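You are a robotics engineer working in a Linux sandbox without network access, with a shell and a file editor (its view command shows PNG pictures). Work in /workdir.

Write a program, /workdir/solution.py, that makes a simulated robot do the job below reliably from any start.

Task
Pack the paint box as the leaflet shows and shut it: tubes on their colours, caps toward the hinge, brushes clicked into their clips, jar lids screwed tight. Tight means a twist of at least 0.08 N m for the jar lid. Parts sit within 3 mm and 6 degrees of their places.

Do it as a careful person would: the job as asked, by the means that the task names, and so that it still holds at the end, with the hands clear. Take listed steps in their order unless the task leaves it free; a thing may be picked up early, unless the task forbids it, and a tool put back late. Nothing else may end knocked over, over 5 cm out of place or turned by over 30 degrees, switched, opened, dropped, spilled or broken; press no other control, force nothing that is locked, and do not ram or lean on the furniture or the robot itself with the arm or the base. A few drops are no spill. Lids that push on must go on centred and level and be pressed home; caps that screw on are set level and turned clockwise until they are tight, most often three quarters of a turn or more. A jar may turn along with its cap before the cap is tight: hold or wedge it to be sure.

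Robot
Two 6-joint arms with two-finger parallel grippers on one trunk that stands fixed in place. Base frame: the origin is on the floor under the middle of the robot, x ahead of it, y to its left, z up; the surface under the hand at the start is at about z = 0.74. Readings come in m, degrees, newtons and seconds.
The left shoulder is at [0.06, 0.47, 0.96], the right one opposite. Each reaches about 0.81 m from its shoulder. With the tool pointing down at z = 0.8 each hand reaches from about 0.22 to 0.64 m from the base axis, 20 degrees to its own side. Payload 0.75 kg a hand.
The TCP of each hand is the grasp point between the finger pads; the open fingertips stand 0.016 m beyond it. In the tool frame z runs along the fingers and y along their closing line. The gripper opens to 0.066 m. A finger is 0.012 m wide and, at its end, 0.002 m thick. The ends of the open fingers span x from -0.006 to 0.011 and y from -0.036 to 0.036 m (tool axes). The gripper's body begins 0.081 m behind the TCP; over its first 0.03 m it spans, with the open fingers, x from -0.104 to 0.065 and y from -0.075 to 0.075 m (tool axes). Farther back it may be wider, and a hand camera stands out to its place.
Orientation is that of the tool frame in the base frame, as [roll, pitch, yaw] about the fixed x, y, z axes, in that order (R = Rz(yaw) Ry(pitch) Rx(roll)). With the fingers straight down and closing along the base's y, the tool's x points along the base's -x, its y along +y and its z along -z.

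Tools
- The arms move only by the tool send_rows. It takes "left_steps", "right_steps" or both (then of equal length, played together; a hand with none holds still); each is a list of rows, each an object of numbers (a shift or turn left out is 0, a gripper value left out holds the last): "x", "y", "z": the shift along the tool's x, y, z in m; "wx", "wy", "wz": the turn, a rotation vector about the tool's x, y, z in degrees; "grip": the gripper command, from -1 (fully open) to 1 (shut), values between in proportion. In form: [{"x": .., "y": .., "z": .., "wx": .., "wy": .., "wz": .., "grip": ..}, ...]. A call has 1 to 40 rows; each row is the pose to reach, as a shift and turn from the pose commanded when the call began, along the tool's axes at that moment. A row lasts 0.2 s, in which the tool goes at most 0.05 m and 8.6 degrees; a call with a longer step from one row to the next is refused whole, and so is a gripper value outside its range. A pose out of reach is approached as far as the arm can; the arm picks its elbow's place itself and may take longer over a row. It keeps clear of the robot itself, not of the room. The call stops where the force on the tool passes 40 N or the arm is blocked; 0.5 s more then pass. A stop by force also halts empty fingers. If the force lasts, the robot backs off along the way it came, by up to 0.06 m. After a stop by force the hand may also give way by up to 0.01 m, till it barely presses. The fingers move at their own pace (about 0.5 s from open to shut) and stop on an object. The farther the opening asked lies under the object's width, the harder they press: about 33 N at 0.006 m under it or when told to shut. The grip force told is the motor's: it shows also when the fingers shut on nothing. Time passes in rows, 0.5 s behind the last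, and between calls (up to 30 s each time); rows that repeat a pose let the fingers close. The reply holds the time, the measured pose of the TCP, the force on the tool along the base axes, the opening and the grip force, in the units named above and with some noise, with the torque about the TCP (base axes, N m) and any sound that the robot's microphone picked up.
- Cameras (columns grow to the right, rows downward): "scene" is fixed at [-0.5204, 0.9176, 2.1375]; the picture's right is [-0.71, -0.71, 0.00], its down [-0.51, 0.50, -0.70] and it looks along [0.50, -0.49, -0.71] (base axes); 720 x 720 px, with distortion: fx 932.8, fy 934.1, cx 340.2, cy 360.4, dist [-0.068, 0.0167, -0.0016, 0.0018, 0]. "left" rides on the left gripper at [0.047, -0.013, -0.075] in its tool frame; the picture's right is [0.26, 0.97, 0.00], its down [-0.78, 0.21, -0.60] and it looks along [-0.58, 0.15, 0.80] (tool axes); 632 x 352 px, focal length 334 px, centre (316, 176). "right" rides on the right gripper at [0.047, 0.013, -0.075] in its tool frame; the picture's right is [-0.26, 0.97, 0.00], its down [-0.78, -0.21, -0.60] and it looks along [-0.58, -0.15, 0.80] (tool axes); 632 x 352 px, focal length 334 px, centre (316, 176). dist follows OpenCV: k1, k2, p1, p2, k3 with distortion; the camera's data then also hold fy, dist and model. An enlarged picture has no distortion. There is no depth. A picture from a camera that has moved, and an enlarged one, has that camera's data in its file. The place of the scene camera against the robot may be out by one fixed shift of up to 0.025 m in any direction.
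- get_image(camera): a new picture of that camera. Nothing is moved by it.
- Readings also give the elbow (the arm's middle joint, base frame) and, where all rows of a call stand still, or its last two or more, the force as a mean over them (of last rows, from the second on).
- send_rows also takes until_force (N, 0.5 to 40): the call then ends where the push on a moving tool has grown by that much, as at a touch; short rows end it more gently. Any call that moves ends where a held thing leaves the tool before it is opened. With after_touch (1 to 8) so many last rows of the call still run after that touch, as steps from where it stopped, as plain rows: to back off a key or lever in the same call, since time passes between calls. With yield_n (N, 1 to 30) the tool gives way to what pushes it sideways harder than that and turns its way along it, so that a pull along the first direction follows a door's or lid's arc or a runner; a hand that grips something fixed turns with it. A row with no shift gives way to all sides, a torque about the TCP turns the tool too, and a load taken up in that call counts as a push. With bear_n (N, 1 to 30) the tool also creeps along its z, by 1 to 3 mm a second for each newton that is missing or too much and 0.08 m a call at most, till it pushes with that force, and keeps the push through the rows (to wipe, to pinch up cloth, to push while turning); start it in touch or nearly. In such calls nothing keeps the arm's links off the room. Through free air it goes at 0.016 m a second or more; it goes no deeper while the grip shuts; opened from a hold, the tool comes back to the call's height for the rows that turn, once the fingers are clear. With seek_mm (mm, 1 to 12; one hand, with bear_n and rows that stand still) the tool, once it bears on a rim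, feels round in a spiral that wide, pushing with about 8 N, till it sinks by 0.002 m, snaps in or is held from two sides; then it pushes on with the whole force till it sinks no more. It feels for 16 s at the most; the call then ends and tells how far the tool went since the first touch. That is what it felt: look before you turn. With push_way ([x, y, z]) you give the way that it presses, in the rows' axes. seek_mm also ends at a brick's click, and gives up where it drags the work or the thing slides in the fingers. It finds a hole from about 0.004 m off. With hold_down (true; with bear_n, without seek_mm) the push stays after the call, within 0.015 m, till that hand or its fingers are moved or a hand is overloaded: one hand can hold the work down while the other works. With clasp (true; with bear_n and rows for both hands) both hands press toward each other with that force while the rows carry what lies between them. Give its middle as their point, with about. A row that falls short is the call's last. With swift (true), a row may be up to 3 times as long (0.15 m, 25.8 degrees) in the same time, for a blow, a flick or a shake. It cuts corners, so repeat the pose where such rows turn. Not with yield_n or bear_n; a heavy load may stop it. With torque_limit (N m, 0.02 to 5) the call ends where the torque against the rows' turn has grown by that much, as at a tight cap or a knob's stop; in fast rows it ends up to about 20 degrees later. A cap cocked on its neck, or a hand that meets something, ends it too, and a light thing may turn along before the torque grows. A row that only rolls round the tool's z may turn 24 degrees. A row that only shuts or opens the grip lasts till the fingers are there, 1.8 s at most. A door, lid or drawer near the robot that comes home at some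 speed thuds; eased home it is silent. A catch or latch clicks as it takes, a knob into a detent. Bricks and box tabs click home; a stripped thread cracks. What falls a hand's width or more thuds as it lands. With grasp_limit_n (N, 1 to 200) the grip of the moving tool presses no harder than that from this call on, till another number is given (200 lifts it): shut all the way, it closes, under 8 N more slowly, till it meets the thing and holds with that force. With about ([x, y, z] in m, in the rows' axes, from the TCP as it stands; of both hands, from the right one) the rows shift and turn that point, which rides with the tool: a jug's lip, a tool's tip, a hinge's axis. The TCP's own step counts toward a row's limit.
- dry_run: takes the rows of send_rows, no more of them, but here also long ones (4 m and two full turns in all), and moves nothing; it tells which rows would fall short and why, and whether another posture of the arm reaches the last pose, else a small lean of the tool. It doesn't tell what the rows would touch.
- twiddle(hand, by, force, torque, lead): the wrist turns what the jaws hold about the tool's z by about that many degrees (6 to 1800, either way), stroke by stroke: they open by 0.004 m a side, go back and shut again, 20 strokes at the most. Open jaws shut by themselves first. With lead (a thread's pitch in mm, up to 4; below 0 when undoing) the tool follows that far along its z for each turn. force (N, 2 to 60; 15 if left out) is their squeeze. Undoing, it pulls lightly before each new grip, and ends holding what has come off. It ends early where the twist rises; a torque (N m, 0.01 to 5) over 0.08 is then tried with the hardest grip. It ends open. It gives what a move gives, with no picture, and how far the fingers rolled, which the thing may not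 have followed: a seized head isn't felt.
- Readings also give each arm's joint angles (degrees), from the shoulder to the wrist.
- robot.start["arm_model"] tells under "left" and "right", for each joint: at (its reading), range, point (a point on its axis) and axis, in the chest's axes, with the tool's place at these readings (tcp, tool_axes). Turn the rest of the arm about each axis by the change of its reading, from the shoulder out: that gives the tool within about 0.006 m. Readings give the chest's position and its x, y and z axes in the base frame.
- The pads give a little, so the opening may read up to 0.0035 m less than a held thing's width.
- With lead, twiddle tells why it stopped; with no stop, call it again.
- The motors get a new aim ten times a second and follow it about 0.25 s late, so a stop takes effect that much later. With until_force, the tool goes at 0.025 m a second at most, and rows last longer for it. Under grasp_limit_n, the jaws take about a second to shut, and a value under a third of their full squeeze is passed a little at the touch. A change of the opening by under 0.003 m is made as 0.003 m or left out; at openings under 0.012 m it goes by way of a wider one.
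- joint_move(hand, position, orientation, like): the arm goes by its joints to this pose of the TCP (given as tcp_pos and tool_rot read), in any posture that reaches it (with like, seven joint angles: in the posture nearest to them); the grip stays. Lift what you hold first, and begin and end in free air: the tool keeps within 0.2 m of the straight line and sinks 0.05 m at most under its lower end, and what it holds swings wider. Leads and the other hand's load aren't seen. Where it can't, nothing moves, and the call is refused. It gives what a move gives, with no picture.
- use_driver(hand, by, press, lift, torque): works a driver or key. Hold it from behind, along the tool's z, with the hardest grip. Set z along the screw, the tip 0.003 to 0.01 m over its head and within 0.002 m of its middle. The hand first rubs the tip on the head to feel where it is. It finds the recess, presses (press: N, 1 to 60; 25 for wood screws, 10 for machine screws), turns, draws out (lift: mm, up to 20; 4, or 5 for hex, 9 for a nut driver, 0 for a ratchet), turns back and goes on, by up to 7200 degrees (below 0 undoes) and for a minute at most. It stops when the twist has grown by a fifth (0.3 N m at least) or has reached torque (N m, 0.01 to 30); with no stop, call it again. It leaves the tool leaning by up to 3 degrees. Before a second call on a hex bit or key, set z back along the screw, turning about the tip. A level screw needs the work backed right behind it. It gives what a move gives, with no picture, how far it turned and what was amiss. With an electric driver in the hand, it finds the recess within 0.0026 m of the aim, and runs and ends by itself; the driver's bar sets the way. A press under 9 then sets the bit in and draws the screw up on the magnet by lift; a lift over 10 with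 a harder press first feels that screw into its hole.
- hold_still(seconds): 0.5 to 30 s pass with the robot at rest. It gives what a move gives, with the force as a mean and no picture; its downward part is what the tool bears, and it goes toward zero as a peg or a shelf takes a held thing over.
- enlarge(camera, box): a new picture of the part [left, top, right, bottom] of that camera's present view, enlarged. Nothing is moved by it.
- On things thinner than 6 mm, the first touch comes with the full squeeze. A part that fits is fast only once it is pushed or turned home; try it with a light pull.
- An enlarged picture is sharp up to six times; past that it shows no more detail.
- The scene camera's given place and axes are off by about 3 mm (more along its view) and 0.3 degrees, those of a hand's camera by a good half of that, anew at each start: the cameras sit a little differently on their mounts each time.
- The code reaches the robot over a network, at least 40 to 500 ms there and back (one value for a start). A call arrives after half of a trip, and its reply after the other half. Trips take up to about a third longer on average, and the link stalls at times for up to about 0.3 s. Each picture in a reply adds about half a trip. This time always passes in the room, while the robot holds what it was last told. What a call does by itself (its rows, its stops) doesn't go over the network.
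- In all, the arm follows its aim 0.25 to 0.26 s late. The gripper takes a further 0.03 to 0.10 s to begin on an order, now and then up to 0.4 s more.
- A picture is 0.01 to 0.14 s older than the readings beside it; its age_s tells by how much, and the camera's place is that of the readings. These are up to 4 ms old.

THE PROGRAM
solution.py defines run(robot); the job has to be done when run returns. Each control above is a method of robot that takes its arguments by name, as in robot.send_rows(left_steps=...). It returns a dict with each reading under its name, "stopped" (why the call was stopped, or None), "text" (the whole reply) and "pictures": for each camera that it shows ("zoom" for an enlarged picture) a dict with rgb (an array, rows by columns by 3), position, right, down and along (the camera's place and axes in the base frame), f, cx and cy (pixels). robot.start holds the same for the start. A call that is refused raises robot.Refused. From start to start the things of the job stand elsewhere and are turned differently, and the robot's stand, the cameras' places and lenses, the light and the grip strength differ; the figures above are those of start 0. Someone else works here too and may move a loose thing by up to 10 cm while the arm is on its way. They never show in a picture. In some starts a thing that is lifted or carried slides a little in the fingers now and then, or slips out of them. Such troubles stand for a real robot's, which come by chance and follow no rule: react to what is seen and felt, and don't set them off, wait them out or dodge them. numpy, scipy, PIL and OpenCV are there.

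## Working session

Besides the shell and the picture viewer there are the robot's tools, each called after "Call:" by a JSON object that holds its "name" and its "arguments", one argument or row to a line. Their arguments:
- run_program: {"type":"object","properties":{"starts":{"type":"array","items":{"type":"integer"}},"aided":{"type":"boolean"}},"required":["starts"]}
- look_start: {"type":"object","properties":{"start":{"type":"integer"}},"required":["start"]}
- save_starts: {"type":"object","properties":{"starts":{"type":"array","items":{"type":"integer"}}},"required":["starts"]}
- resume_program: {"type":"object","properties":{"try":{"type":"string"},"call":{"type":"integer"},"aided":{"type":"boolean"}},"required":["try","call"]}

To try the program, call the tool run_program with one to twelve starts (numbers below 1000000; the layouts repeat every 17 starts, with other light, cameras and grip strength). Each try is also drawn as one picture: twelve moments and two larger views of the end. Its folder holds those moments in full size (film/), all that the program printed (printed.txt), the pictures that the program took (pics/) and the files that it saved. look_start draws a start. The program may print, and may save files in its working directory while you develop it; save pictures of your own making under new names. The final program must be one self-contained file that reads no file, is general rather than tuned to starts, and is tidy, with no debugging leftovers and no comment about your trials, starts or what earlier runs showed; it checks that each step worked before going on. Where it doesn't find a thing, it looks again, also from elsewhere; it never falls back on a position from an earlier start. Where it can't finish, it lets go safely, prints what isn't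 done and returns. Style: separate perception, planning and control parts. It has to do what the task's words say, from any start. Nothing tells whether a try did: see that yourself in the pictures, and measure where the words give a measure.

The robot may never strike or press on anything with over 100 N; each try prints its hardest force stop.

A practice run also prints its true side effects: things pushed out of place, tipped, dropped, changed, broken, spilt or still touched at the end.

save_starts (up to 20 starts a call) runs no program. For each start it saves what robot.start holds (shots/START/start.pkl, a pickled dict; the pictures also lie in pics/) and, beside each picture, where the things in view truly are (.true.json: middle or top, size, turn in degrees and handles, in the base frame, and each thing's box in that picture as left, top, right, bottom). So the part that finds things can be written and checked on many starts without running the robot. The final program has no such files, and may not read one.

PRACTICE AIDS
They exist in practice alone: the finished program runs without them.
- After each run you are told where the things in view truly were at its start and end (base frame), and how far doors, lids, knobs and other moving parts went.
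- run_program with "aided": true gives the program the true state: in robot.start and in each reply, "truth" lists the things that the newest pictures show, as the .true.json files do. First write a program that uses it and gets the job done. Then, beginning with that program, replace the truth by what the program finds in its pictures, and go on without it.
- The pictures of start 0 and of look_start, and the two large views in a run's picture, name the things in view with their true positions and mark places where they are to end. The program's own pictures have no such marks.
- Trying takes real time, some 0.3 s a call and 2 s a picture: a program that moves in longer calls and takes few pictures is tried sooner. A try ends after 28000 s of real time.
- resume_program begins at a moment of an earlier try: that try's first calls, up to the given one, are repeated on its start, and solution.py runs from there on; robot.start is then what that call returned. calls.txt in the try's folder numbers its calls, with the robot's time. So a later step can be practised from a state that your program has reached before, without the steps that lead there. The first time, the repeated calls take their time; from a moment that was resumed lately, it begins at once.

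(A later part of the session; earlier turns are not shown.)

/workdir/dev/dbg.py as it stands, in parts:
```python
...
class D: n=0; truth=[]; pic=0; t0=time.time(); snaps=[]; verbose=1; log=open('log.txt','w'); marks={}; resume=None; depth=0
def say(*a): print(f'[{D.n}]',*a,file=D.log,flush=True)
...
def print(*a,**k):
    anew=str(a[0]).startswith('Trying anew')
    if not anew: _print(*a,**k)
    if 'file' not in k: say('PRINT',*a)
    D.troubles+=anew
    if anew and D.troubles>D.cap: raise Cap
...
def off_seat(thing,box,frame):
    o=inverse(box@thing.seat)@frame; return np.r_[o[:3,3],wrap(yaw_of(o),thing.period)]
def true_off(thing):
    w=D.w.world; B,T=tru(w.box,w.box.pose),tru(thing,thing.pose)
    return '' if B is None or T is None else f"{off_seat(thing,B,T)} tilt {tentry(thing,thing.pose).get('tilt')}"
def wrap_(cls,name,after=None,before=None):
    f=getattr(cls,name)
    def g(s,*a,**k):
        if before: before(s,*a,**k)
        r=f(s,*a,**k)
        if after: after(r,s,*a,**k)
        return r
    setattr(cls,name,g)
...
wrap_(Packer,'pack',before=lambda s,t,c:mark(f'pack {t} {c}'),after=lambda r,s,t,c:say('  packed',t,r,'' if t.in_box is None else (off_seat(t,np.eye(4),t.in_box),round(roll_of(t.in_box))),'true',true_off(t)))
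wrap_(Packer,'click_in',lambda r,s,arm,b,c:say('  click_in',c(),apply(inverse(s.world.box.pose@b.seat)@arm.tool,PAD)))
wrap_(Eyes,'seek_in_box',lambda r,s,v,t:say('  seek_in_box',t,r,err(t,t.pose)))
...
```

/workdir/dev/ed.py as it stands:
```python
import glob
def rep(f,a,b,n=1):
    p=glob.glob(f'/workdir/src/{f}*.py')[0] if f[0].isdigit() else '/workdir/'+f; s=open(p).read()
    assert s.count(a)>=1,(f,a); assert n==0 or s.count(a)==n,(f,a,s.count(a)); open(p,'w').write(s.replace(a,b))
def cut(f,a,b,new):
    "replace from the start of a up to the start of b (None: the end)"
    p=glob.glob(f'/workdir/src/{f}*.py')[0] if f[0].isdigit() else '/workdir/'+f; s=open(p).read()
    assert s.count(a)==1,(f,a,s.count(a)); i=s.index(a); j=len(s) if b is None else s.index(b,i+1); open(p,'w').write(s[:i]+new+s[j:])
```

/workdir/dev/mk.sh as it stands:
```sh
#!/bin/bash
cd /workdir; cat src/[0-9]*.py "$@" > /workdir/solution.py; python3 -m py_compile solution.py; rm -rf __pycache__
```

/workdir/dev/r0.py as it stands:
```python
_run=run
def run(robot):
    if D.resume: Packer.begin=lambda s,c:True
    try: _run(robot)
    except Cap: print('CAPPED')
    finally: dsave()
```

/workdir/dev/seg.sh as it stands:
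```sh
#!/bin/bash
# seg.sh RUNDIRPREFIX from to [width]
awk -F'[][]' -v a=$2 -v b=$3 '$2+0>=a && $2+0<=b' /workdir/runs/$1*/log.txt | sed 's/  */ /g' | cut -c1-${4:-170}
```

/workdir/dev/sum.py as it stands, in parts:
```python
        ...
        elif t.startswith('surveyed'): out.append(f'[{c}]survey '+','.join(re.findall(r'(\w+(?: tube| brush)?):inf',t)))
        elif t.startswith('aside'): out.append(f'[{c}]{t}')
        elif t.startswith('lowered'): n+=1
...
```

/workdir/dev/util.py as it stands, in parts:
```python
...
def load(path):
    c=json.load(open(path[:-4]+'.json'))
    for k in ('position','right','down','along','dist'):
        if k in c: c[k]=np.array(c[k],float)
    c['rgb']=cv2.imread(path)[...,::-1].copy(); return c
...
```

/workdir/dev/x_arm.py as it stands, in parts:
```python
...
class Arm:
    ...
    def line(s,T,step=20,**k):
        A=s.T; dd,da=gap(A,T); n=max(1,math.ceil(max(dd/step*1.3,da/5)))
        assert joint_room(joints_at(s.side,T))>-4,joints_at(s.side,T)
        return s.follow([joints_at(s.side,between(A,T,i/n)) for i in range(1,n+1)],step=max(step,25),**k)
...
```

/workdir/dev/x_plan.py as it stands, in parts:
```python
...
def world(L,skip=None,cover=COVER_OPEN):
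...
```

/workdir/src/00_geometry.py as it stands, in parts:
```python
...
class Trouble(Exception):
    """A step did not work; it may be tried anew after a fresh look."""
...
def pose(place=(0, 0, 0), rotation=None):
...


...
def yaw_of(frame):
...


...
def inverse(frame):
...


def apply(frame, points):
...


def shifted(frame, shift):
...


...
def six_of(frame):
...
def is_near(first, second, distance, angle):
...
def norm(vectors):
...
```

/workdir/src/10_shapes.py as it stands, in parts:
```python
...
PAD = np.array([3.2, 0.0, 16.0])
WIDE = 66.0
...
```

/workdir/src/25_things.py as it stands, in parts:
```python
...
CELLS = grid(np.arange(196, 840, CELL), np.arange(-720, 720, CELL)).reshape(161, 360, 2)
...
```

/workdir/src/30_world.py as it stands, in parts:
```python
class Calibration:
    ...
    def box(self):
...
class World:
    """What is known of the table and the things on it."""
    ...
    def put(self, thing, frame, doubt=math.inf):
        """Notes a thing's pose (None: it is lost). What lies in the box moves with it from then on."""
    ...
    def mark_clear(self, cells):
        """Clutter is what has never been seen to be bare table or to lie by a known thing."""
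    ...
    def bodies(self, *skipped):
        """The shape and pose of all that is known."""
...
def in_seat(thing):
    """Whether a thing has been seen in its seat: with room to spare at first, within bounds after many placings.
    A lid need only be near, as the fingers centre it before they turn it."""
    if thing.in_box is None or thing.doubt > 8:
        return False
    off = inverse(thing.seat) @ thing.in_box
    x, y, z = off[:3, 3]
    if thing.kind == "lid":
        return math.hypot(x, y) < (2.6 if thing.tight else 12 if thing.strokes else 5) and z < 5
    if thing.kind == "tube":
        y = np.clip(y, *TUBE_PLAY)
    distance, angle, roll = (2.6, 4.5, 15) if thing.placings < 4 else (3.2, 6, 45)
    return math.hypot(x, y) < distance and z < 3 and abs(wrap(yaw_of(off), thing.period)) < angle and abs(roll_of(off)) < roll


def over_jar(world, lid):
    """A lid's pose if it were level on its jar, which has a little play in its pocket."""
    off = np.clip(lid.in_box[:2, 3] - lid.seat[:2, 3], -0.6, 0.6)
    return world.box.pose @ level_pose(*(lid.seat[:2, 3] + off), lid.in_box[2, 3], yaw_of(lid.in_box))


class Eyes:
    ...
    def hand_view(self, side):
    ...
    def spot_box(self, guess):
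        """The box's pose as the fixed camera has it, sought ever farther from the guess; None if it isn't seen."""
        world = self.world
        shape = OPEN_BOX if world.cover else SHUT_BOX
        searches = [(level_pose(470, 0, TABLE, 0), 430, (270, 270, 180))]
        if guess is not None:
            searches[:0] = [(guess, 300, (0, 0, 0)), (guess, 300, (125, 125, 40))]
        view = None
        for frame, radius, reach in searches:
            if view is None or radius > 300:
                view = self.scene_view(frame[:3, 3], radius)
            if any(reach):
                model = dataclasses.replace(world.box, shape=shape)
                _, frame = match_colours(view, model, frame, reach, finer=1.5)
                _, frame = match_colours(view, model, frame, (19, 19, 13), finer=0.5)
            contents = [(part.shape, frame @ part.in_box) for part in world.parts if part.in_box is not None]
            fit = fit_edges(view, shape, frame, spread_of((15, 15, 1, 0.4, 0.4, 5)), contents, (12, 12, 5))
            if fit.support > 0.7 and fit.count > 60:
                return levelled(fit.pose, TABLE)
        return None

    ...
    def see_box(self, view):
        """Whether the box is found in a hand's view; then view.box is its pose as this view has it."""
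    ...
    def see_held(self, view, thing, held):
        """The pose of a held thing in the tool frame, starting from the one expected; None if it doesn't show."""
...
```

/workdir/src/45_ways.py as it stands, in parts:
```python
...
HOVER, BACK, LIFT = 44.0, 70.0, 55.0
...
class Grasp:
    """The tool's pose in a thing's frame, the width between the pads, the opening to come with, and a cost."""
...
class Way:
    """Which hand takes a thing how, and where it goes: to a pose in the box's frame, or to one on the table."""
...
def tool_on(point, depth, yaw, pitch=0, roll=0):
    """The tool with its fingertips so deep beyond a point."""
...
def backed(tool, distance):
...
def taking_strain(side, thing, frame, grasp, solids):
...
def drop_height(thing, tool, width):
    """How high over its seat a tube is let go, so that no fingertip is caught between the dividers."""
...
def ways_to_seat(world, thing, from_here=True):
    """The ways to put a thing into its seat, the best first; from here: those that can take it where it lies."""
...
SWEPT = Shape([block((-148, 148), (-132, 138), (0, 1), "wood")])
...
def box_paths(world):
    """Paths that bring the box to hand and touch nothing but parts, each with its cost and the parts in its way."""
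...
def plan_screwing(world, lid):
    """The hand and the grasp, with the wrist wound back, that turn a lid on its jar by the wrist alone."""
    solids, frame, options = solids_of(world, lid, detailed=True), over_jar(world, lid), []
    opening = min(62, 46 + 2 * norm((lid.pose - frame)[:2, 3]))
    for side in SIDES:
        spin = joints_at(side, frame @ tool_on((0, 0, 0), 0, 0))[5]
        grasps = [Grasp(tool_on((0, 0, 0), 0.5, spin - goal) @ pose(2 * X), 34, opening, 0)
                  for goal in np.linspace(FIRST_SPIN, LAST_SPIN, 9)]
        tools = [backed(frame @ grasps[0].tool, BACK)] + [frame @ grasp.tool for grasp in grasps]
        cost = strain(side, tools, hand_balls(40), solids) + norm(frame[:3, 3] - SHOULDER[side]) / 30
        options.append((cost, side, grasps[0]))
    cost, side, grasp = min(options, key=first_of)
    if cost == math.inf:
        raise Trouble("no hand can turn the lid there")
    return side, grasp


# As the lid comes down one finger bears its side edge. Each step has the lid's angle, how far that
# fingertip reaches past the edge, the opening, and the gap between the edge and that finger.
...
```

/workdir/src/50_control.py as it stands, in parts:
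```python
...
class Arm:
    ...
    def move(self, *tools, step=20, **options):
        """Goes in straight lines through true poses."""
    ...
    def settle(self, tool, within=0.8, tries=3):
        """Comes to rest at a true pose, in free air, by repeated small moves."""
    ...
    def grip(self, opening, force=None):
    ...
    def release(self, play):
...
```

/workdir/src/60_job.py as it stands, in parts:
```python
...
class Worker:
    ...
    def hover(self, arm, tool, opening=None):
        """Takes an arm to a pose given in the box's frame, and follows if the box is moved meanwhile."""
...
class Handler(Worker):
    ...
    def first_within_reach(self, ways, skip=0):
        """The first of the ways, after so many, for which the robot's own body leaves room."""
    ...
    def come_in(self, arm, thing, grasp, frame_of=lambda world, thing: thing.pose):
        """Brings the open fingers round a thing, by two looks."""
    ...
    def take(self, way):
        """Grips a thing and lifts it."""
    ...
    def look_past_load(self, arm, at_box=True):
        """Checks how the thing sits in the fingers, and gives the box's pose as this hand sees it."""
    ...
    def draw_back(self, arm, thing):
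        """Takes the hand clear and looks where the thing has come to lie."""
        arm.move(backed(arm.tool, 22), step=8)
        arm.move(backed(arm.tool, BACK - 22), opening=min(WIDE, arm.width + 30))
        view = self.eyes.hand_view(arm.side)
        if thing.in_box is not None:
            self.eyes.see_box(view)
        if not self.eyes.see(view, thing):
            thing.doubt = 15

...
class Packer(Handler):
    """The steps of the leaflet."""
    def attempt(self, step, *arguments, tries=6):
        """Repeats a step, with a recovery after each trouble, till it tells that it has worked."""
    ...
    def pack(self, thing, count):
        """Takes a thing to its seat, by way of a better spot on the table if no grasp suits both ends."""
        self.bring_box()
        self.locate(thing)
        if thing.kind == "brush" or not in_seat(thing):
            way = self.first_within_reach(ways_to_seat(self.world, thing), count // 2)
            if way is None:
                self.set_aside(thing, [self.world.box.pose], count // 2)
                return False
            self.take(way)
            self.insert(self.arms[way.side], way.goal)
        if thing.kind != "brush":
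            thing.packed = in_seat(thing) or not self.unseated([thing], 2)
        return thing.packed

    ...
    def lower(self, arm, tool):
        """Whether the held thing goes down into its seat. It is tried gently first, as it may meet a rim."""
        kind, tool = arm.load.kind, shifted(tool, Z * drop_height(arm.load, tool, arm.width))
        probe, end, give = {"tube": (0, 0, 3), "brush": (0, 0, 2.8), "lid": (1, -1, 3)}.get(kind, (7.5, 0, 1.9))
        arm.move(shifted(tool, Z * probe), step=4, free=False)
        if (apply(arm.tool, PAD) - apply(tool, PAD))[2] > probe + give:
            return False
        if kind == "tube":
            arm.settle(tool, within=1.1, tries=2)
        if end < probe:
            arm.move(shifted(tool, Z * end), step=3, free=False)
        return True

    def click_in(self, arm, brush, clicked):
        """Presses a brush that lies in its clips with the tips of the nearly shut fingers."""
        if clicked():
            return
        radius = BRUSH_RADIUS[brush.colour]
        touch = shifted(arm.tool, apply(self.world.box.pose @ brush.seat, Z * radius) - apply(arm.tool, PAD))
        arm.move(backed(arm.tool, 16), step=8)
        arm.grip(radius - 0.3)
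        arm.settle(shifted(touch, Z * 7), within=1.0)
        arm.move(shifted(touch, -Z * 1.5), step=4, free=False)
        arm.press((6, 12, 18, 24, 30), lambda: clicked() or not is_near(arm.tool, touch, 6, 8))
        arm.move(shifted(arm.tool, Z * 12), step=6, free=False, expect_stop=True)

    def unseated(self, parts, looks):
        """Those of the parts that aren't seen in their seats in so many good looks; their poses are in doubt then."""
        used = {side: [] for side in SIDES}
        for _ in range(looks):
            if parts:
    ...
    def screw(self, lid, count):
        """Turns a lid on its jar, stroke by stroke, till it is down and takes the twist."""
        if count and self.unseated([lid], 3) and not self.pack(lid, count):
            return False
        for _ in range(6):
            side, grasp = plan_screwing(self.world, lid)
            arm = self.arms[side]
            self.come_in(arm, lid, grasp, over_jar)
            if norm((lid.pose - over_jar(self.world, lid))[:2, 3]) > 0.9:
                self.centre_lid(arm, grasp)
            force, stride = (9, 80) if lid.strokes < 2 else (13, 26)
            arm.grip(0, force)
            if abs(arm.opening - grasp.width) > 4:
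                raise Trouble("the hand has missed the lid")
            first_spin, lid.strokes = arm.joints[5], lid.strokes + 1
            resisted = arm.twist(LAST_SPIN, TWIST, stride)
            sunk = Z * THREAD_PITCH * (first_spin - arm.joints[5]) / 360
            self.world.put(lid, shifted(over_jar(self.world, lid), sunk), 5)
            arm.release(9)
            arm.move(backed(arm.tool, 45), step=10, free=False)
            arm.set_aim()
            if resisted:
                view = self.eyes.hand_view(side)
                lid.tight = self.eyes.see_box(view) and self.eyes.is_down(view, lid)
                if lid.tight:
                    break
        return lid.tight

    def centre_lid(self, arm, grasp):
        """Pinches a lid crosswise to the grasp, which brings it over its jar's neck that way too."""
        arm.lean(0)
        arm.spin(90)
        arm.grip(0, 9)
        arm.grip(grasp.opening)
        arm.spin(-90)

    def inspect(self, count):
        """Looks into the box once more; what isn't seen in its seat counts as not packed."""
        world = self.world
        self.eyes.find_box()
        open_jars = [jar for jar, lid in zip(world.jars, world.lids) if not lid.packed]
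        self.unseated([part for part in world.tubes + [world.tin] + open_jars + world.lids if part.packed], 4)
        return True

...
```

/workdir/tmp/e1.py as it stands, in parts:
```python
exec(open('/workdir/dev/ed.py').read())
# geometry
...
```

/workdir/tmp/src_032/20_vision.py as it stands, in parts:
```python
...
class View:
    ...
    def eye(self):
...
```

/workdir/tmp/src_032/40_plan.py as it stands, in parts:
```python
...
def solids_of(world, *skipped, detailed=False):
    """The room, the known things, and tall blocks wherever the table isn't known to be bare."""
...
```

View /workdir/tmp/a.png

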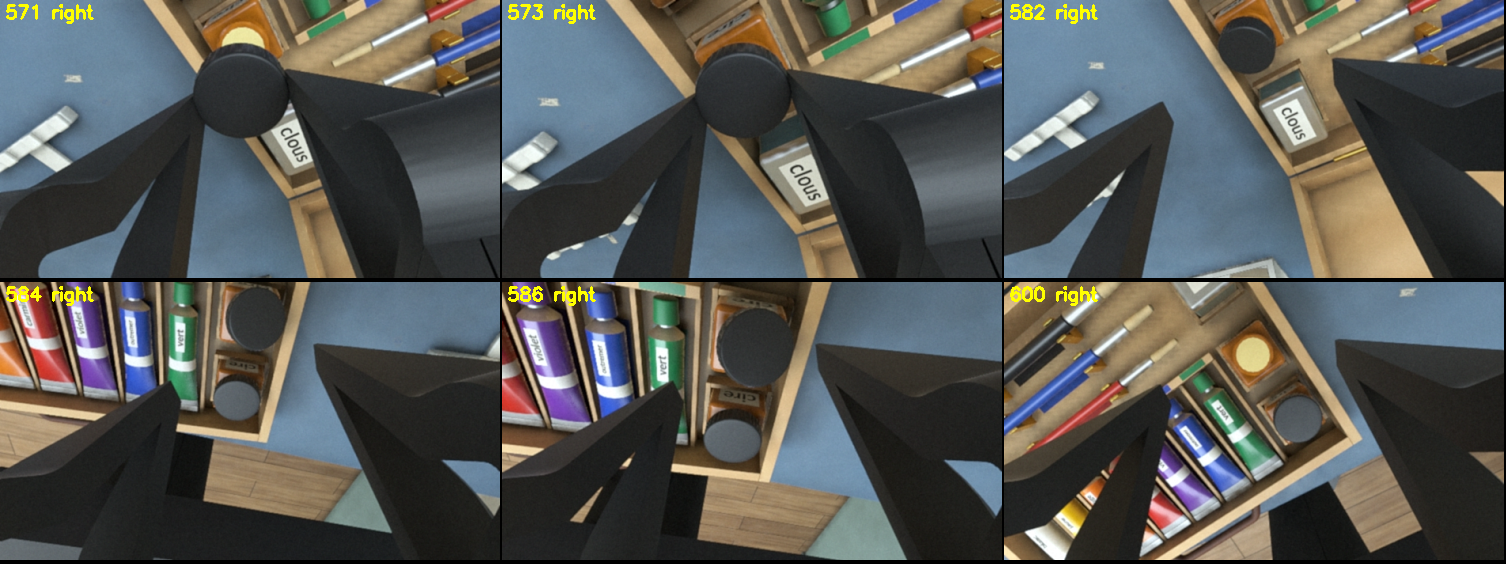

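```bash
cd /workdir; for d in 029_start12 031_start12 032_start0 032_start12 033_start3 033_start5 033_start11; do awk '/===== pack lid/{f=1} /===== screw|===== inspect/{f=0} f' runs/$d/log.txt | grep "take lid\|lowered\|packed\|held" | sed 's/  */ /g' | sed 's/held.*est/est/' | cut -c1-110 | sed "s/^/$d /" | awk '/est /{last=$0;next} /lowered/{print last} {print}'; done; cat dev/res.py; ls dev/r*.py; tail -5 dev/r0.py
```

```text
029_start12 [674] take lid right [ 284.5 -338. 745. ] tilt 0 [ 30. 16. 140. 0. 24. 30.]
029_start12 [689] est [-0.3 0.2 12.2 0.2] true [-1.9 0.2 13.5 -0. ] tilt 0
029_start12 [694] lowered True [-0.2 -0.7 -1. ]
029_start12 [698] packed lid True [ 0.5 -0.2 -1.8 0.2] true [ 0.1 0.2 -0.5 -0. ] tilt 0
029_start12 [744] take lid right [ 240.9 -258.8 745. ] tilt 12 [ 43. 22. 130. 13. 39. 32.]
029_start12 [758] est [ 0. -0.6 12.9 0. ] true [-0.1 -0.8 13.5 0. ] tilt 0
029_start12 [763] lowered True [-0. 0.7 0.7]
029_start12 [767] packed lid True [-0.3 -0.2 -1. 0. ] true [-0.1 -0.8 -0.5 0. ] tilt 0
032_start0 [608] take lid right [ 602. -245.3 745. ] tilt 12 [ 26. 57. 57. -11. 60. -119.]
032_start0 [624] est [ 0. 0.2 11.7 0.2] true [ 0.1 0.2 11.5 -0. ] tilt 0
032_start0 [629] lowered True [ 0.2 -0.4 -1. ]
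032_start0 [633] packed lid True (array([ 0.4, -0. , -1.6, -0. ]), 0) true [ 1.1 -0.9 -0.5 -0. ] tilt 0
032_start0 [691] take lid right [ 406.9 -341. 745. ] tilt 0 [ 20. 27. 115. -0. 37. 21.]
032_start0 [708] est [ 0.5 0.5 11.9 0.3] true [ 1. 0.2 12.5 0. ] tilt 0
032_start0 [713] lowered True [-0.3 -0.1 -1. ]
032_start0 [717] packed lid True (array([ 0.7, -0.4, -1.8, 0.1]), 0) true [-0.1 -0.8 -0.5 0. ] tilt 0
032_start12 [399] take lid right [ 284.9 -337.9 745. ] tilt 0 [ 30. 16. 140. 0. 25. 30.]
032_start12 [414] est [ 0.2 0.7 13.2 -0.1] true [ 0.2 2.2 13.5 -0. ] tilt 0
032_start12 [419] lowered True [-0. -0.3 -1. ]
032_start12 [423] packed lid True (array([-0. , -0.4, -1.6, 0.1]), 0) true [ 0.1 1.2 -0.5 -0. ] tilt 0
032_start12 [476] take lid right [ 241.3 -258.7 745. ] tilt 12 [ 43. 22. 129. 13. 39. 32.]
032_start12 [492] est [ 0.4 0.5 12.1 -0.2] true [-0. 1.2 12.5 0. ] tilt 0
032_start12 [496] lowered True [-0.8 -0.3 -0.1]
032_start12 [500] packed lid True (array([-0.4, -0.5, -0.5, -0.5]), 0) true [-0. 0.2 -0.5 0. ] tilt 0
033_start3 [489] take lid right [ 265.5 -328.1 745. ] tilt 12 [ 29. 19. 134. 10. 37. 21.]
033_start3 [501] est [ 0.4 -0.6 11.2 0. ] true [ 0.7 -0.3 11.5 -0. ] tilt 0
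033_start3 [505] lowered True [ 0.2 -0.3 -1.4]
033_start3 [509] packed lid True (array([ 0.3, 0.1, -2.6, 0.3]), 0) true [ 0.8 0.7 -0.5 -0. ] tilt 0
033_start3 [559] take lid right [ 584.1 -329.7 745. ] tilt 0 [ 15. 53. 63. -0. 64. -15.]
033_start3 [573] est [-0.3 0.1 11.7 -0.1] true [-0.8 -0.9 12.5 0. ] tilt 1
033_start3 [578] lowered True [0.6 1.1 0.7]
033_start3 [582] packed lid True (array([ 3.3, 3.3, -2.1, 0.3]), 0) true [ 2.7 3.8 -0.5 0. ] tilt 21
033_start5 [633] take lid right [ 518.4 -287.2 745. ] tilt 0 [22. 44. 81. 0. 55. 21.]
033_start5 [646] est [ 0.4 0.3 11.7 -0.1] true [ 0.1 1.2 11.5 -0. ] tilt 1
033_start5 [651] lowered True [-0.6 -0.1 -1.1]
033_start5 [655] packed lid True (array([ 0.2, -0.4, -1.5, -0.2]), 0) true [ 0.1 0.2 -0.5 -0. ] tilt 0
033_start5 [718] take lid right [ 438.6 -523.3 745. ] tilt 0 [ -8. 29. 112. 0. 39. -8.]
033_start5 [732] est [ 1. -0.2 11.7 -0.2] true [ 1. 0.2 12.5 0. ] tilt 0
033_start5 [735] lowered True [-0.1 -0.6 -1.4]
033_start5 [739] packed lid True (array([ 0.7, -0.1, -1.7, -0. ]), 0) true [-0. 0.2 -0.5 0. ] tilt 0
033_start11 [445] take lid right [ 515.7 -180.9 745. ] tilt 0 [32. 53. 64. 0. 63. 32.]
033_start11 [460] est [-0.1 0. 11.3 -0. ] true [-0.9 1.3 11.5 0. ] tilt 0
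033_start11 [465] lowered True [0.5 0.1 1. ]
033_start11 [469] packed lid True (array([ 0.1, 0.7, -0.9, 0. ]), 0) true [ 0.1 1.2 -0.5 0. ] tilt 0
033_start11 [539] take lid right [ 272.9 -138. 745. ] tilt 0 [ 57. 30. 110. 0. 40. 57.]
033_start11 [557] est [-0.8 -0.5 12.7 -0. ] true [-2. 0.3 13.5 -0. ] tilt 0
033_start11 [560] lowered True [-0.4 -0.2 -0.2]
033_start11 [564] packed lid True (array([ 0.9, -0.2, -1.6, 0. ]), 0) true [-0. 0.3 -0.5 -0. ] tilt 0
# res.py run call extra.py : builds solution.py that resumes from a mark
import sys,pickle,zlib,base64,glob,subprocess
m=pickle.load(open(glob.glob(f'/workdir/runs/{sys.argv[1]}*')[0]+'/marks.pkl','rb'))[int(sys.argv[2])]
open('/workdir/tmp/state.py','w').write(f"D.resume={base64.b64encode(zlib.compress(pickle.dumps(m)))!r}\n")
subprocess.run(['/workdir/dev/mk.sh','dev/dbg.py','tmp/state.py']+sys.argv[3:])
dev/r0.py
dev/r1.py
dev/r2.py
dev/r3.py
dev/replay.py
dev/res.py
def run(robot):
    if D.resume: Packer.begin=lambda s,c:True
    try: _run(robot)
    except Cap: print('CAPPED')
    finally: dsave()
```

```bash
cd /workdir; cat > dev/r1.py <<'EOF'
def lidtruth(s,arm,tag):
    v=s.eyes.hand_view(arm.side); ok=s.eyes.see_box(v); lid=s.world.lids[1]; T=s.world.box.pose@lid.seat
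    L=min((t for t in D.truth if t['name']=='jar lid'),key=lambda t:norm(np.array(t['centre'])*1e3-T[:3,3])); J=min((t for t in D.truth if t['name']=='wax jar'),key=lambda t:norm(np.array(t['centre'])*1e3-T[:3,3]))
    h=None
    if arm.load is not None:
        h=s.eyes.see_held(v,lid,arm.held); h=None if h is None else six_of(inverse(pose((v.box@lid.seat)[:3,3]))@pose((v.tool@h)[:3,3],(v.tool@h)[:3,:3]@(v.tool@arm.held)[:3,:3].T))
    say('EXP',tag,'lid-jar',(np.array(L['centre'])-J['centre'])*1e3-(0,0,21.5),'tilt',L['tilt'],'yaw',L['yaw'],'jar z',J['centre'][2],J['tilt'],'est',h,'F',s.link.readings[arm.side+'_contact_force'])
def job(s):
    lid=s.world.lids[1]; way=s.first_within_reach(ways_to_seat(s.world,lid)); s.take(way); arm=s.arms[way.side]; seat=way.goal
    s.hover(arm,shifted(seat@inverse(arm.held),Z*HOVER))
    tool=s.look_past_load(arm)@seat@inverse(arm.held); arm.settle(shifted(tool,Z*12)); say('EXP axes',arm.tool[:3,0],arm.tool[:3,1])
    for nudge in ((0,0),(0,1.3),(0,-1.3),(1.3,0),(-1.3,0),(0,2.4),(0,-2.4),(2.4,0),(-2.4,0),(0,0)):
        tool=s.look_past_load(arm)@seat@inverse(arm.held); centre=tool; tool=shifted(tool,tool[:3,:2]@nudge*(1,1,0))
        arm.settle(shifted(tool,Z*5),within=.5); arm.move(shifted(tool,Z*1.5),step=4,free=False); a=apply(arm.tool,PAD)-apply(centre,PAD)
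        arm.move(shifted(tool,-Z*3),step=3,free=False)
        lidtruth(s,arm,f'{nudge} {a} {apply(arm.tool,PAD)-apply(centre,PAD)}')
        arm.move(shifted(tool,Z*12),step=5); lidtruth(s,arm,'     up')
    return []
Packer.do_job=job; Packer.stand_down=lambda s:None
EOF
python3 dev/res.py 033_start3 559 dev/r1.py
```

```text
(no output)
```

Call:
{"name": "resume_program", "arguments": {
  "try": "033_start3",
  "call": 559,
  "aided": true
}}

```text
start 3: the program ran to its end; ended at 1234 s after 101 calls; force stops 0; side effects: pochade cap0 is still touched; picture: runs/034_start3/film.png
truly, at the start (base frame, m): paint box middle [0.561, -0.004, 0.758], turned -173.0 degrees; white paint tube middle [0.458, 0.234, 0.749], turned 89.0 degrees; yellow paint tube middle [0.554, 0.324, 0.749], turned -40.0 degrees; orange paint tube middle [0.596, 0.493, 0.749], turned -97.0 degrees; red paint tube middle [0.314, -0.095, 0.749], turned 165.0 degrees; purple paint tube middle [0.41, 0.369, 0.749], turned 103.0 degrees; blue paint tube middle [0.308, 0.095, 0.749], turned -151.0 degrees; green paint tube middle [0.331, 0.276, 0.749], turned -134.0 degrees; wax jar middle [0.485, -0.438, 0.758], turned -57.0 degrees; wax jar middle [0.549, -0.436, 0.758], turned 127.0 degrees; tack tin middle [0.293, -0.447, 0.759], turned -173.0 degrees; red paint brush middle [0.422, -0.303, 0.756], turned 8.0 degrees; blue paint brush middle [0.413, -0.236, 0.756], turned 8.0 degrees; black paint brush middle [0.418, -0.269, 0.757], turned 8.0 degrees; jar lid middle [0.585, -0.326, 0.745], turned 90.0 degrees; jar lid middle [0.266, -0.325, 0.745], turned -40.0 degrees
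truly, at the end (base frame, m): paint box middle [0.36, 0.044, 0.758], turned -84.0 degrees; white paint tube middle [0.307, 0.164, 0.757], turned -84.0 degrees; yellow paint tube middle [0.311, 0.131, 0.757], turned -84.0 degrees; orange paint tube middle [0.314, 0.098, 0.757], turned -84.0 degrees; red paint tube middle [0.317, 0.065, 0.757], turned -84.0 degrees; purple paint tube middle [0.32, 0.032, 0.757], turned -84.0 degrees; blue paint tube middle [0.322, -0.001, 0.757], turned -84.0 degrees; green paint tube middle [0.327, -0.033, 0.757], turned -84.0 degrees; wax jar middle [0.316, -0.079, 0.766], turned -176.0 degrees; wax jar middle [0.371, -0.074, 0.772], turned 7.0 degrees; tack tin middle [0.437, -0.067, 0.767], turned -84.0 degrees; red paint brush middle [0.394, 0.074, 0.765], turned -84.0 degrees; blue paint brush middle [0.421, 0.077, 0.766], turned -84.0 degrees; black paint brush middle [0.448, 0.08, 0.766], turned -84.0 degrees; jar lid middle [0.369, -0.074, 0.796], turned 49.0 degrees; jar lid middle [0.316, -0.079, 0.782], turned -122.0 degrees
The paint box is packed and shut.
```

```bash
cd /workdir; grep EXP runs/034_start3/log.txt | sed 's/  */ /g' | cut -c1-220
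```

```text
[570] EXP axes [-1. 0.2 0. ] [0.2 1. 0. ]
[577] EXP (0, 0) [0.7 0.8 1.8] [ 0.8 0.6 -1.7] lid-jar [ 0. 0. -0.5] tilt 0 yaw 51.0 jar z 0.766 0 est [ 0.8 0.4 -1.5 -0. 0. -0. ] F [3.3, 3.7, 8.9]
[579] EXP up lid-jar [ 0. 0. -1.5] tilt 0 yaw 51.0 jar z 0.781 0 est [ 0.2 0.1 13.2 -0. 0. -0. ] F [0.4, -0.4, -5.3]
[586] EXP (0, 1.3) [1.6 3.8 9.7] [2.8 5. 9.1] lid-jar [ 0. 0. -0.5] tilt 0 yaw 50.0 jar z 0.777 0 est [ 2.4 4.6 9.1 -0. -0. -0. ] F [-3.9, -5.8, 18.0]
[588] EXP up lid-jar [ 0. 0. -1.5] tilt 1 yaw 51.0 jar z 0.778 1 est [ 0.9 0. 9.8 -0. -0. -0. ] F [2.5, 2.8, -5.9]
[595] EXP (0, -1.3) [-0.3 -0.8 2.1] [ 0.3 -0.9 -1.2] lid-jar [ 0. 0. -0.5] tilt 0 yaw 50.0 jar z 0.766 0 est [-0.1 -0.7 -1.3 -0. 0. -0. ] F [-7.5, -9.6, 4.8]
[597] EXP up lid-jar [ 0. 0. -0.5] tilt 1 yaw 50.0 jar z 0.779 1 est [-0. -2.9 11.8 -0. -0. -0. ] F [-1.1, -0.8, -5.9]
[604] EXP (1.3, 0) [2.6 0.8 7.6] [4.6 0.8 3.6] lid-jar [ 5. 0. -1.5] tilt 15 yaw 54.0 jar z 0.773 15 est [ 5.3 0. 4.4 1.6 11.3 0.1] F [6.2, 2.1, 10.7]
[606] EXP up lid-jar [ 6. 1. -1.5] tilt 17 yaw 55.0 jar z 0.777 17 est [-2.4 -1.1 7.8 1.4 10. -0.1] F [1.7, 2.4, -6.7]
[613] EXP (-1.3, 0) [ 2.5 -0.3 4.9] [ 5. -0.2 3.6] lid-jar [ 7. 1. -1.5] tilt 19 yaw 57.0 jar z 0.773 19 est [ 6.9 0.4 5.4 0.1 0.6 -0.1] F [1.5, -3.6, 13.4]
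[615] EXP up lid-jar [1. 1. 5.5] tilt 20 yaw 57.0 jar z 0.772 25 est [ 2.4 0.8 10.3 0. -0. -0. ] F [2.9, 2.3, -5.5]
[622] EXP (0, 2.4) [1.9 2.6 6.8] [3.2 4.6 5.9] lid-jar [0. 4. 2.5] tilt 4 yaw 51.0 jar z 0.771 24 est [-0.8 4. 7.8 -0.1 -0.1 0.1] F [0.3, -2.7, 16.2]
[624] EXP up lid-jar [-6. 1. 5.5] tilt 5 yaw 51.0 jar z 0.771 23 est [-5.1 1.7 11. -0.1 -0.1 0.1] F [0.4, -1.7, -5.1]
[631] EXP (0, -2.4) [1.4 0.6 7.6] [2.6 0.7 6.7] lid-jar [1. 1. 1.5] tilt 4 yaw 51.0 jar z 0.771 22 est [ 2. 0.2 7.2 -0.1 -0.1 0.1] F [0.1, 3.5, 17.3]
[633] EXP up lid-jar [ 0. -1. 2.5] tilt 4 yaw 50.0 jar z 0.774 20 est [-0.2 -3. 11.2 -0.1 -0. 0.1] F [2.0, 3.0, -3.4]
[640] EXP (2.4, 0) [-0.6 1.1 7.8] [1.1 1.7 7.2] lid-jar [-1. 0. 1.5] tilt 4 yaw 50.0 jar z 0.771 20 est [ 1.1 1.7 7.3 -0.1 -0.1 0.1] F [1.3, 1.9, 20.6]
[642] EXP up lid-jar [-4. 1. 2.5] tilt 4 yaw 50.0 jar z 0.772 17 est [-3.1 -0. 9.8 -0.1 -0.2 0.1] F [1.1, 0.2, -3.3]
[649] EXP (-2.4, 0) [3.5 0.8 6.6] [4.8 1.4 6.3] lid-jar [1. 1. 0.5] tilt 4 yaw 50.0 jar z 0.771 19 est [ 4.9 1.9 6.9 -0. -0.3 -0.1] F [1.0, 1.3, 20.6]
[651] EXP up lid-jar [0. 0. 1.5] tilt 5 yaw 50.0 jar z 0.773 21 est [ 1.6 -1.8 9.8 -0.1 -0.1 0.1] F [1.4, -0.3, -4.0]
[658] EXP (0, 0) [1.1 0.7 7.7] [1.4 1.3 7.3] lid-jar [-2. 1. 1.5] tilt 4 yaw 50.0 jar z 0.771 19 est [ 1.9 1.4 7.3 -0. -0. 0.1] F [-2.8, -5.1, 21.9]
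[660] EXP up lid-jar [-2. 0. 2.5] tilt 4 yaw 49.0 jar z 0.772 19 est [ 0.1 -0.2 9.4 -0. -0. 0. ] F [1.8, 1.3, -3.7]
```

```bash
cd /workdir; cat > tmp/e.py <<'EOF'
exec(open('/workdir/dev/ed.py').read())
rep('30','''    """Whether a thing has been seen in its seat: with room to spare at first, within bounds after many placings.
    A lid need only be near, as the fingers centre it before they turn it."""''','''    """Whether a thing has been seen in its seat: with room to spare at first, within bounds after many placings."""''')
rep('30','''        return math.hypot(x, y) < (2.6 if thing.tight else 12 if thing.strokes else 5) and z < 5''','''        return math.hypot(x, y) < (2.6 if thing.tight else 2.0 if thing.placings < 4 else 3.2) and z < 5''')
rep('30','''def over_jar(world, lid):''','''def on_jar(lid):
    """Whether a lid lies on its jar's neck, be it level or cocked."""
    return lid.kind == "lid" and lid.in_box is not None and norm((lid.in_box - lid.seat)[:3, 3] / (9, 9, 12)) < 1


def over_jar(world, lid):''')
rep('45','''    opening = min(62, 46 + 2 * norm((lid.pose - frame)[:2, 3]))
''','')
rep('45','@ pose(2 * X), 34, opening, 0)','@ pose(2 * X), 34, 48, 0)')
rep('45','''# As the lid comes down one finger''','''def plan_righting(world, lid):
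    """The way to pinch a cocked lid along the axis that it has tipped about, so that the pads meet its side."""
    solids, (x, y) = solids_of(world, lid, detailed=True), (lid.pose - world.box.pose @ lid.seat)[:2, 3]
    yaw = math.degrees(math.atan2(y, x)) - yaw_of(lid.pose)
    grasps = [Grasp(tool_on((0, 0, 0), 1.5, yaw + flip), 34, opening, (48 - opening) / 2)
              for flip in (0, 180) for opening in (48, 42)]
    options = [(grasp.cost + taking_strain(side, lid, lid.pose, grasp, solids), Way(lid, side, grasp, lid.seat))
               for side in SIDES for grasp in grasps]
    cost, way = min(options, key=first_of)
    if cost == math.inf:
        raise Trouble("no hand can right the lid")
    return way


# As the lid comes down one finger''')
rep('60','''        if thing.kind == "brush" or not in_seat(thing):
''','''        if on_jar(thing) and not in_seat(thing):
            self.right_lid(plan_righting(self.world, thing))
        elif thing.kind == "brush" or not in_seat(thing):
''')
cut('60','''        kind, tool = arm.load.kind''','''    def click_in(''','''        kind, tool = arm.load.kind, shifted(tool, Z * drop_height(arm.load, tool, arm.width))
        probe, highest = {"tube": (0, 3), "brush": (0, 2.8), "lid": (-3, 0.6)}.get(kind, (7.5, 9.4))
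        arm.move(shifted(tool, Z * probe), step=4, free=False)
        if (apply(arm.tool, PAD) - apply(tool, PAD))[2] > highest:
            return False
        if kind == "tube":
            arm.settle(tool, within=1.1, tries=2)
        if probe > 0:
            arm.move(tool, step=3, free=False)
        return True

    def right_lid(self, way):
        """Slides a cocked lid to the middle of its jar and presses it on."""
        arm, lid = self.arms[way.side], way.thing
        self.come_in(arm, lid, way.grasp)
        arm.grip(0, 9)
        if abs(arm.opening - way.grasp.width) > 4:
            raise Trouble("the hand has missed the lid")
        home = (self.world.box.pose @ lid.seat)[:3, 3]
        tool = shifted(arm.tool, home - lid.pose[:3, 3] * (1, 1, 0) - apply(arm.tool, PAD) * Z - 1.5 * Z)
        arm.move(shifted(tool, Z * 0.5), step=2, free=False)
        arm.move(shifted(tool, -Z * 3), step=2, free=False)
        arm.release(9)
        lid.placings += 1
        self.world.put(lid, pose(home, lid.pose[:3, :3]), 7)
        self.draw_back(arm, lid)

''')
rep('60','''            if norm((lid.pose - over_jar(self.world, lid))[:2, 3]) > 0.9:
                self.centre_lid(arm, grasp)
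''','''            if not in_seat(lid):
                raise Trouble("the lid is cocked")
''')
cut('60','    def centre_lid(','    def inspect(','')
rep('60','''        arm.move(backed(arm.tool, BACK - 22), opening=min(WIDE, arm.width + 30))''','''        arm.move(backed(arm.tool, BACK - 22), opening=min(WIDE, arm.opening + 24))''')
rep('30','''            if fit.support > 0.7 and fit.count > 60:''','''            stands = not any(reach) and is_near(frame, fit.pose, 4, 1.3)
            if fit.support > (0.55 if stands else 0.7) and fit.count > 60:''')
rep('dev/dbg.py',"wrap_(Packer,'click_in'","wrap_(Packer,'right_lid',before=lambda s,w:say('  righting',off_seat(w.thing,np.eye(4),w.thing.in_box),true_off(w.thing)))\nwrap_(Packer,'click_in'")
rep('dev/sum.py',"elif t.startswith('aside')","elif t.startswith(('aside','righting'))")
EOF
python3 tmp/e.py
cat > dev/r1.py <<'EOF'
OFF=(2.8,0)
_lower=Packer.lower
def lower1(s,arm,tool):
    Packer.lower=_lower; tool=shifted(tool,tool[:3,:2]@OFF*(1,1,0)); arm.settle(shifted(tool,Z*2),within=.6); return True
Packer.lower=lower1
def job(s):
    lid=s.world.lids[1]; s.attempt(s.pack,lid,tries=5); s.attempt(s.screw,lid,tries=3) if SCREW else 0; return []
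SCREW=1
Packer.do_job=job; Packer.stand_down=lambda s:None
EOF
python3 dev/res.py 033_start3 559 dev/r1.py
cat > dev/t21.py <<'EOF'
# plan view of a run's world at a mark
exec(open('/workdir/dev/replay.py').read())
def world_at(run,n):
    s=pickle.load(open(glob.glob(f'/workdir/runs/{run}*')[0]+'/marks.pkl','rb'))[n]; w=World(); c=w.calibration; c.state,c.spread,c.mount=s['cal']
    for t,x in zip([w.box,w.rest]+w.parts,s['things']): t.pose,t.doubt,t.in_box,t.packed,_,t.last,t.tight,t.strokes,t.placings=(x+(False,False,0))[:9]
    w.cover=s['cover']; w.edge=s['edge']; w.mark_clear(np.unpackbits(s['clear'])[:w.clear.size].reshape(w.clear.shape)>0); return w
def plan_view(w,paths=()):
    im=np.full((800,1440,3),255,'u1'); px=lambda p:np.c_[720-p[...,1].ravel(),900-p[...,0].ravel()].round().astype('i4')
    for p in px(CELLS[w.clutter]): cv2.circle(im,tuple(p),2,(190,190,190),-1)
    for shape,T in w.bodies(): cv2.polylines(im,[cv2.convexHull(px(apply(T,shape.corners)))],True,(0,0,0),1)
    for T in paths: cv2.polylines(im,[cv2.convexHull(px(apply(T,SWEPT.corners)))],True,(0,0,255),1)
    cv2.line(im,(0,int(900-w.edge)),(1440,int(900-w.edge)),(255,0,0)); return im
if __name__=='__main__':
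    w=world_at(sys.argv[1],int(sys.argv[2])); t=time.time(); P=box_paths(w); print(len(P),time.time()-t,[(round(c,1),len(p),list(map(str,i))) for c,p,i in P[:3]])
    cv2.imwrite('/workdir/tmp/a.png',cv2.resize(plan_view(w,P[0][1] if P else ()),None,fx=.75,fy=.75,interpolation=cv2.INTER_AREA))
EOF
python3 dev/t21.py 033_start6 48
```

```text
0 1.764406442642212 []
```

View /workdir/tmp/a.png

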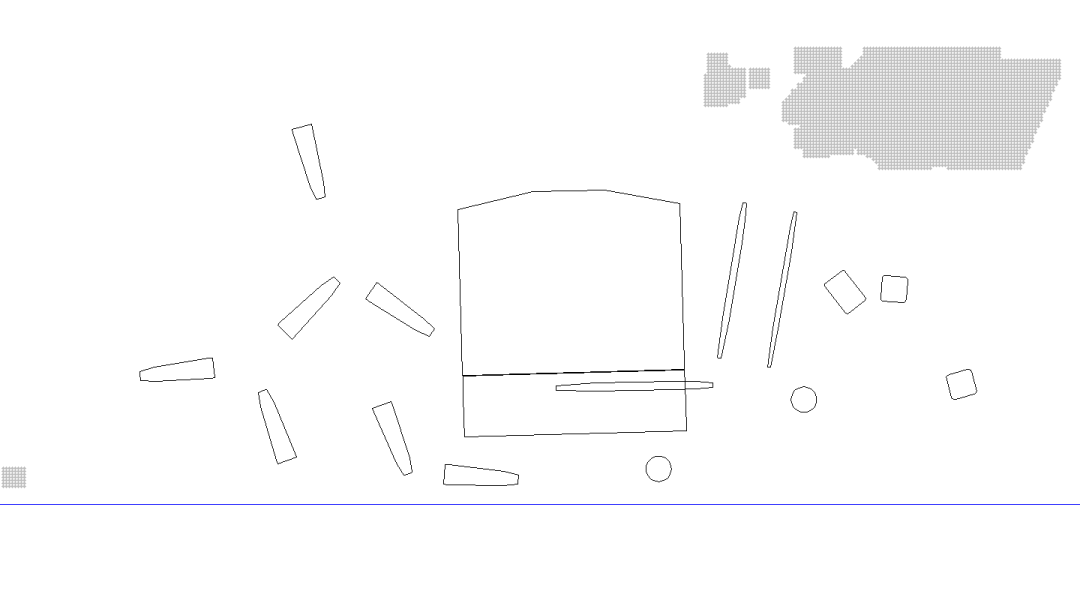

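Call:
{"name": "resume_program", "arguments": {
  "try": "033_start3",
  "call": 559,
  "aided": true
}}

```text
start 3: the program crashed; ended at 1486 s after 128 calls; force stops 0; side effects: none; picture: runs/035_start3/film.png
truly, at the start (base frame, m): paint box middle [0.561, -0.004, 0.758], turned -173.0 degrees; white paint tube middle [0.458, 0.234, 0.749], turned 89.0 degrees; yellow paint tube middle [0.554, 0.324, 0.749], turned -40.0 degrees; orange paint tube middle [0.596, 0.493, 0.749], turned -97.0 degrees; red paint tube middle [0.314, -0.095, 0.749], turned 165.0 degrees; purple paint tube middle [0.41, 0.369, 0.749], turned 103.0 degrees; blue paint tube middle [0.308, 0.095, 0.749], turned -151.0 degrees; green paint tube middle [0.331, 0.276, 0.749], turned -134.0 degrees; wax jar middle [0.485, -0.438, 0.758], turned -57.0 degrees; wax jar middle [0.549, -0.436, 0.758], turned 127.0 degrees; tack tin middle [0.293, -0.447, 0.759], turned -173.0 degrees; red paint brush middle [0.422, -0.303, 0.756], turned 8.0 degrees; blue paint brush middle [0.413, -0.236, 0.756], turned 8.0 degrees; black paint brush middle [0.418, -0.269, 0.757], turned 8.0 degrees; jar lid middle [0.585, -0.326, 0.745], turned 90.0 degrees; jar lid middle [0.266, -0.325, 0.745], turned -40.0 degrees
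truly, at the end (base frame, m): paint box middle [0.36, 0.043, 0.758], turned -84.0 degrees; white paint tube middle [0.307, 0.163, 0.757], turned -84.0 degrees; yellow paint tube middle [0.311, 0.131, 0.757], turned -84.0 degrees; orange paint tube middle [0.314, 0.098, 0.757], turned -84.0 degrees; red paint tube middle [0.318, 0.065, 0.757], turned -84.0 degrees; purple paint tube middle [0.32, 0.032, 0.757], turned -84.0 degrees; blue paint tube middle [0.322, -0.001, 0.757], turned -84.0 degrees; green paint tube middle [0.327, -0.033, 0.757], turned -84.0 degrees; wax jar middle [0.316, -0.079, 0.766], turned -176.0 degrees; wax jar middle [0.369, -0.073, 0.766], turned 6.0 degrees; tack tin middle [0.437, -0.067, 0.767], turned -84.0 degrees; red paint brush middle [0.394, 0.074, 0.765], turned -84.0 degrees; blue paint brush middle [0.421, 0.077, 0.766], turned -84.0 degrees; black paint brush middle [0.448, 0.08, 0.766], turned -84.0 degrees; jar lid middle [0.397, -0.067, 0.765], turned -82.0 degrees; jar lid middle [0.316, -0.079, 0.782], turned -122.0 degrees
truly, parts that move: paint box lid turns from 0 (shut) to 105 (open) degrees: 105 at the start, 105 to 105 on the way, 105 at the end
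Traceback (most recent call last):
  File "solution.py", line 2575, in run
    undone = packer.do_job()
  File "solution.py", line 2695, in job
    lid=s.world.lids[1]; s.attempt(s.pack,lid,tries=5); s.attempt(s.screw,lid,tries=3) if SCREW else 0; return []
                                                        ~~~~~~~~~^^^^^^^^^^^^^^^^^^^^^
  File "solution.py", line 2360, in attempt
    if step(*arguments, count):
       ~~~~^^^^^^^^^^^^^^^^^^^
  File "solution.py", line 2641, in g
    r=f(s,*a,**k)
  File "solution.py", line 2471, in screw
    side, grasp = plan_screwing(self.world, lid)
                  ~~~~~~~~~~~~~^^^^^^^^^^^^^^^^^
  File "solution.py", line 1729, in plan_screwing
    solids, frame, options = solids_of(world, lid, detailed=True), over_jar(world, lid), []
                                                                   ~~~~~~~~^^^^^^^^^^^^
  File "solution.py", line 988, in over_jar
    off = np.clip(lid.in_box[:2, 3] - lid.seat[:2, 3], -0.6, 0.6)
                  ~~~~~~~~~~^^^^^^^
TypeError: 'NoneType' object is not subscriptable
```

```bash
cd /workdir; dev/seg.sh 035_start3 570 700 170 | grep -v "boxfit" | head -60; grep -n "brush" runs/033_start6/log.txt | cut -c1-200 | head
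```

```text
[571] settled [-0.5 0.5 -0.4] 0.1
[572] held 0.99 70 [ 0. 0.1 -0.1 0. 0. -0. ] est [-0.6 0. 11.6 0. ] true [-1.8 -0.8 12.5 0. ] tilt 0
[573] settled [-0.1 -0.1 -0.7] 0.1
[576] settled [-0.4 0.1 -0.5] 0.3
[577] grip 42.8 -> 42.9
[580] ok lid sup 0.98 n 44 col 0.88 sh 0.94 [363.5 -74.4 785.9] err [-0.5 -2.4 -1.1 0.1]
[582] ok lid sup 1.00 n 46 col 0.85 sh 1.00 [363.8 -74.1 786.1] err [-0.2 -2.1 -0.9 0.1]
[584] ok lid sup 1.00 n 43 col 0.44 sh 1.00 [364.1 -74. 786.8] err [ 0.1 -2. -0.2 0.1]
[584] packed lid False (array([-1.1, -5.7, -1.6, -0.3]), 0) true [-2.2 -4.7 -0.5 0. ] tilt 22
[584] ===== pack lid 1 t=1150 real=40
[586] ok lid sup 0.92 n 48 col 0.65 sh 1.00 [316.8 -79.9 785.2] err [ 0.8 -0.9 3.2 0.1]
[586] take lid right [316.8 -79.9 785.2] tilt 0 [56. 35. 90. 0. 55. 66.]
[588] NO lid sup 0.00 n 0 col 0.80 sh 1.00 [316.8 -79.9 785.2] err [ 0.8 -0.9 3.2 0.1]
[588] NO lid sup 0.00 n 0 col 0.80 sh 1.00 [316.8 -79.9 785.2] err [ 0.8 -0.9 3.2 0.1]
[588] PRINT Trying anew: the lid is not where it was.
[588] recover ast): File "solution.py", line 2381, in pack self.take(way) ~~~~~~~~~^^^^^ File "solution.py", line 2641, in g r=f(s,*a,**k) File "solution.py", line 2216, 
[591] ===== pack lid 2 t=1164 real=51
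[593] seek_in_box lid True [ 2.9 -2.3 -7.4 0.3]
[595] righting [-1.6 -5.4 -5.3 -0.1] [-2.2 -4.7 -0.5 0. ] tilt 22
[597] ok lid sup 0.88 n 51 col 0.75 sh 1.00 [364.1 -73.8 784.3] err [ 0.1 -1.8 -2.7 0.3]
[598] settled [ 0.4 -0.6 0.5] 0.3
[599] ok lid sup 0.73 n 59 col 0.76 sh 1.00 [364.2 -74.4 784.9] err [ 0.2 -2.4 -2.1 0.3]
[600] settled [-0.4 0. -0.3] 0.4
[601] grip 0.0 -> 33.1
[604] grip 42.1 -> 42.1
[607] NO lid sup 0.45 n 65 col 0.00 sh 1.00 [367.5 -73.8 786.9] err [-29.5 -6.8 21.9 0.3]
[607] NO lid sup 0.49 n 59 col 0.07 sh 1.00 [353.8 -49.3 787. ] err [37.8 29.7 5. 0.3]
[609] NO lid sup 0.37 n 49 col 0.40 sh 0.96 [399.4 -72.8 788.5] err [ 2.4 -5.8 23.5 0.3]
[611] NO lid sup 0.46 n 46 col 0.41 sh 1.00 [398.5 -68.7 787. ] err [ 1.5 -1.7 22. 0.3]
[611] packed lid False (array([ 0. , 0. , 0. , -0.1]), 0) true [ -3.7 28.6 -22.5 0. ] tilt 90
[611] ===== pack lid 3 t=1206 real=94
[613] NO lid sup 0.60 n 48 col 0.41 sh 1.00 [401.2 -68.9 787.7] err [ 4.2 -1.9 22.7 0.3]
[613] seek_in_box lid False 
[615] seek_in_box lid False 
[618] seek_in_box lid False 
[637] surveyed edge 228.0 box [372.1 42.8] white tube:3 yellow tube:3 orange tube:3 red tube:3 purple tube:3 blue tube:4 green tube:3 red brush:3 blue brush:3 black brush
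[639] seek_in_box lid False 
[641] seek_in_box lid True [ 5.3 0.3 -9.3 -0.3]
[644] seek_in_box lid False 
[644] PRINT Trying anew: the lid is not to be found.
[644] recover last): File "solution.py", line 2360, in attempt if step(*arguments, count): ~~~~^^^^^^^^^^^^^^^^^^^ File "solution.py", line 2641, in g r=f(s,*a,**k) File 
[647] ===== pack lid 4 t=1339 real=199
[649] seek_in_box lid False 
[652] seek_in_box lid False 
[655] seek_in_box lid False 
[676] surveyed edge 228.0 box [372. 43.] white tube:3 yellow tube:3 orange tube:3 red tube:3 purple tube:3 blue tube:4 green tube:3 red brush:3 blue brush:3 black brush:1
[679] seek_in_box lid False 
[681] seek_in_box lid False 
[684] seek_in_box lid False 
[684] PRINT Trying anew: the lid is not to be found.
[684] recover last): File "solution.py", line 2360, in attempt if step(*arguments, count): ~~~~^^^^^^^^^^^^^^^^^^^ File "solution.py", line 2641, in g r=f(s,*a,**k) File 
[687] ===== screw 0 t=1486 real=310
23:[48]   surveyed edge 228.0 box [514.2 -41.4] white tube:12 yellow tube:12 orange tube:12 red tube:12 purple tube:12 blue tube:12 green tube:12 red brush:12 blue brush:12 black brush:16 tin:12 jar:6
```

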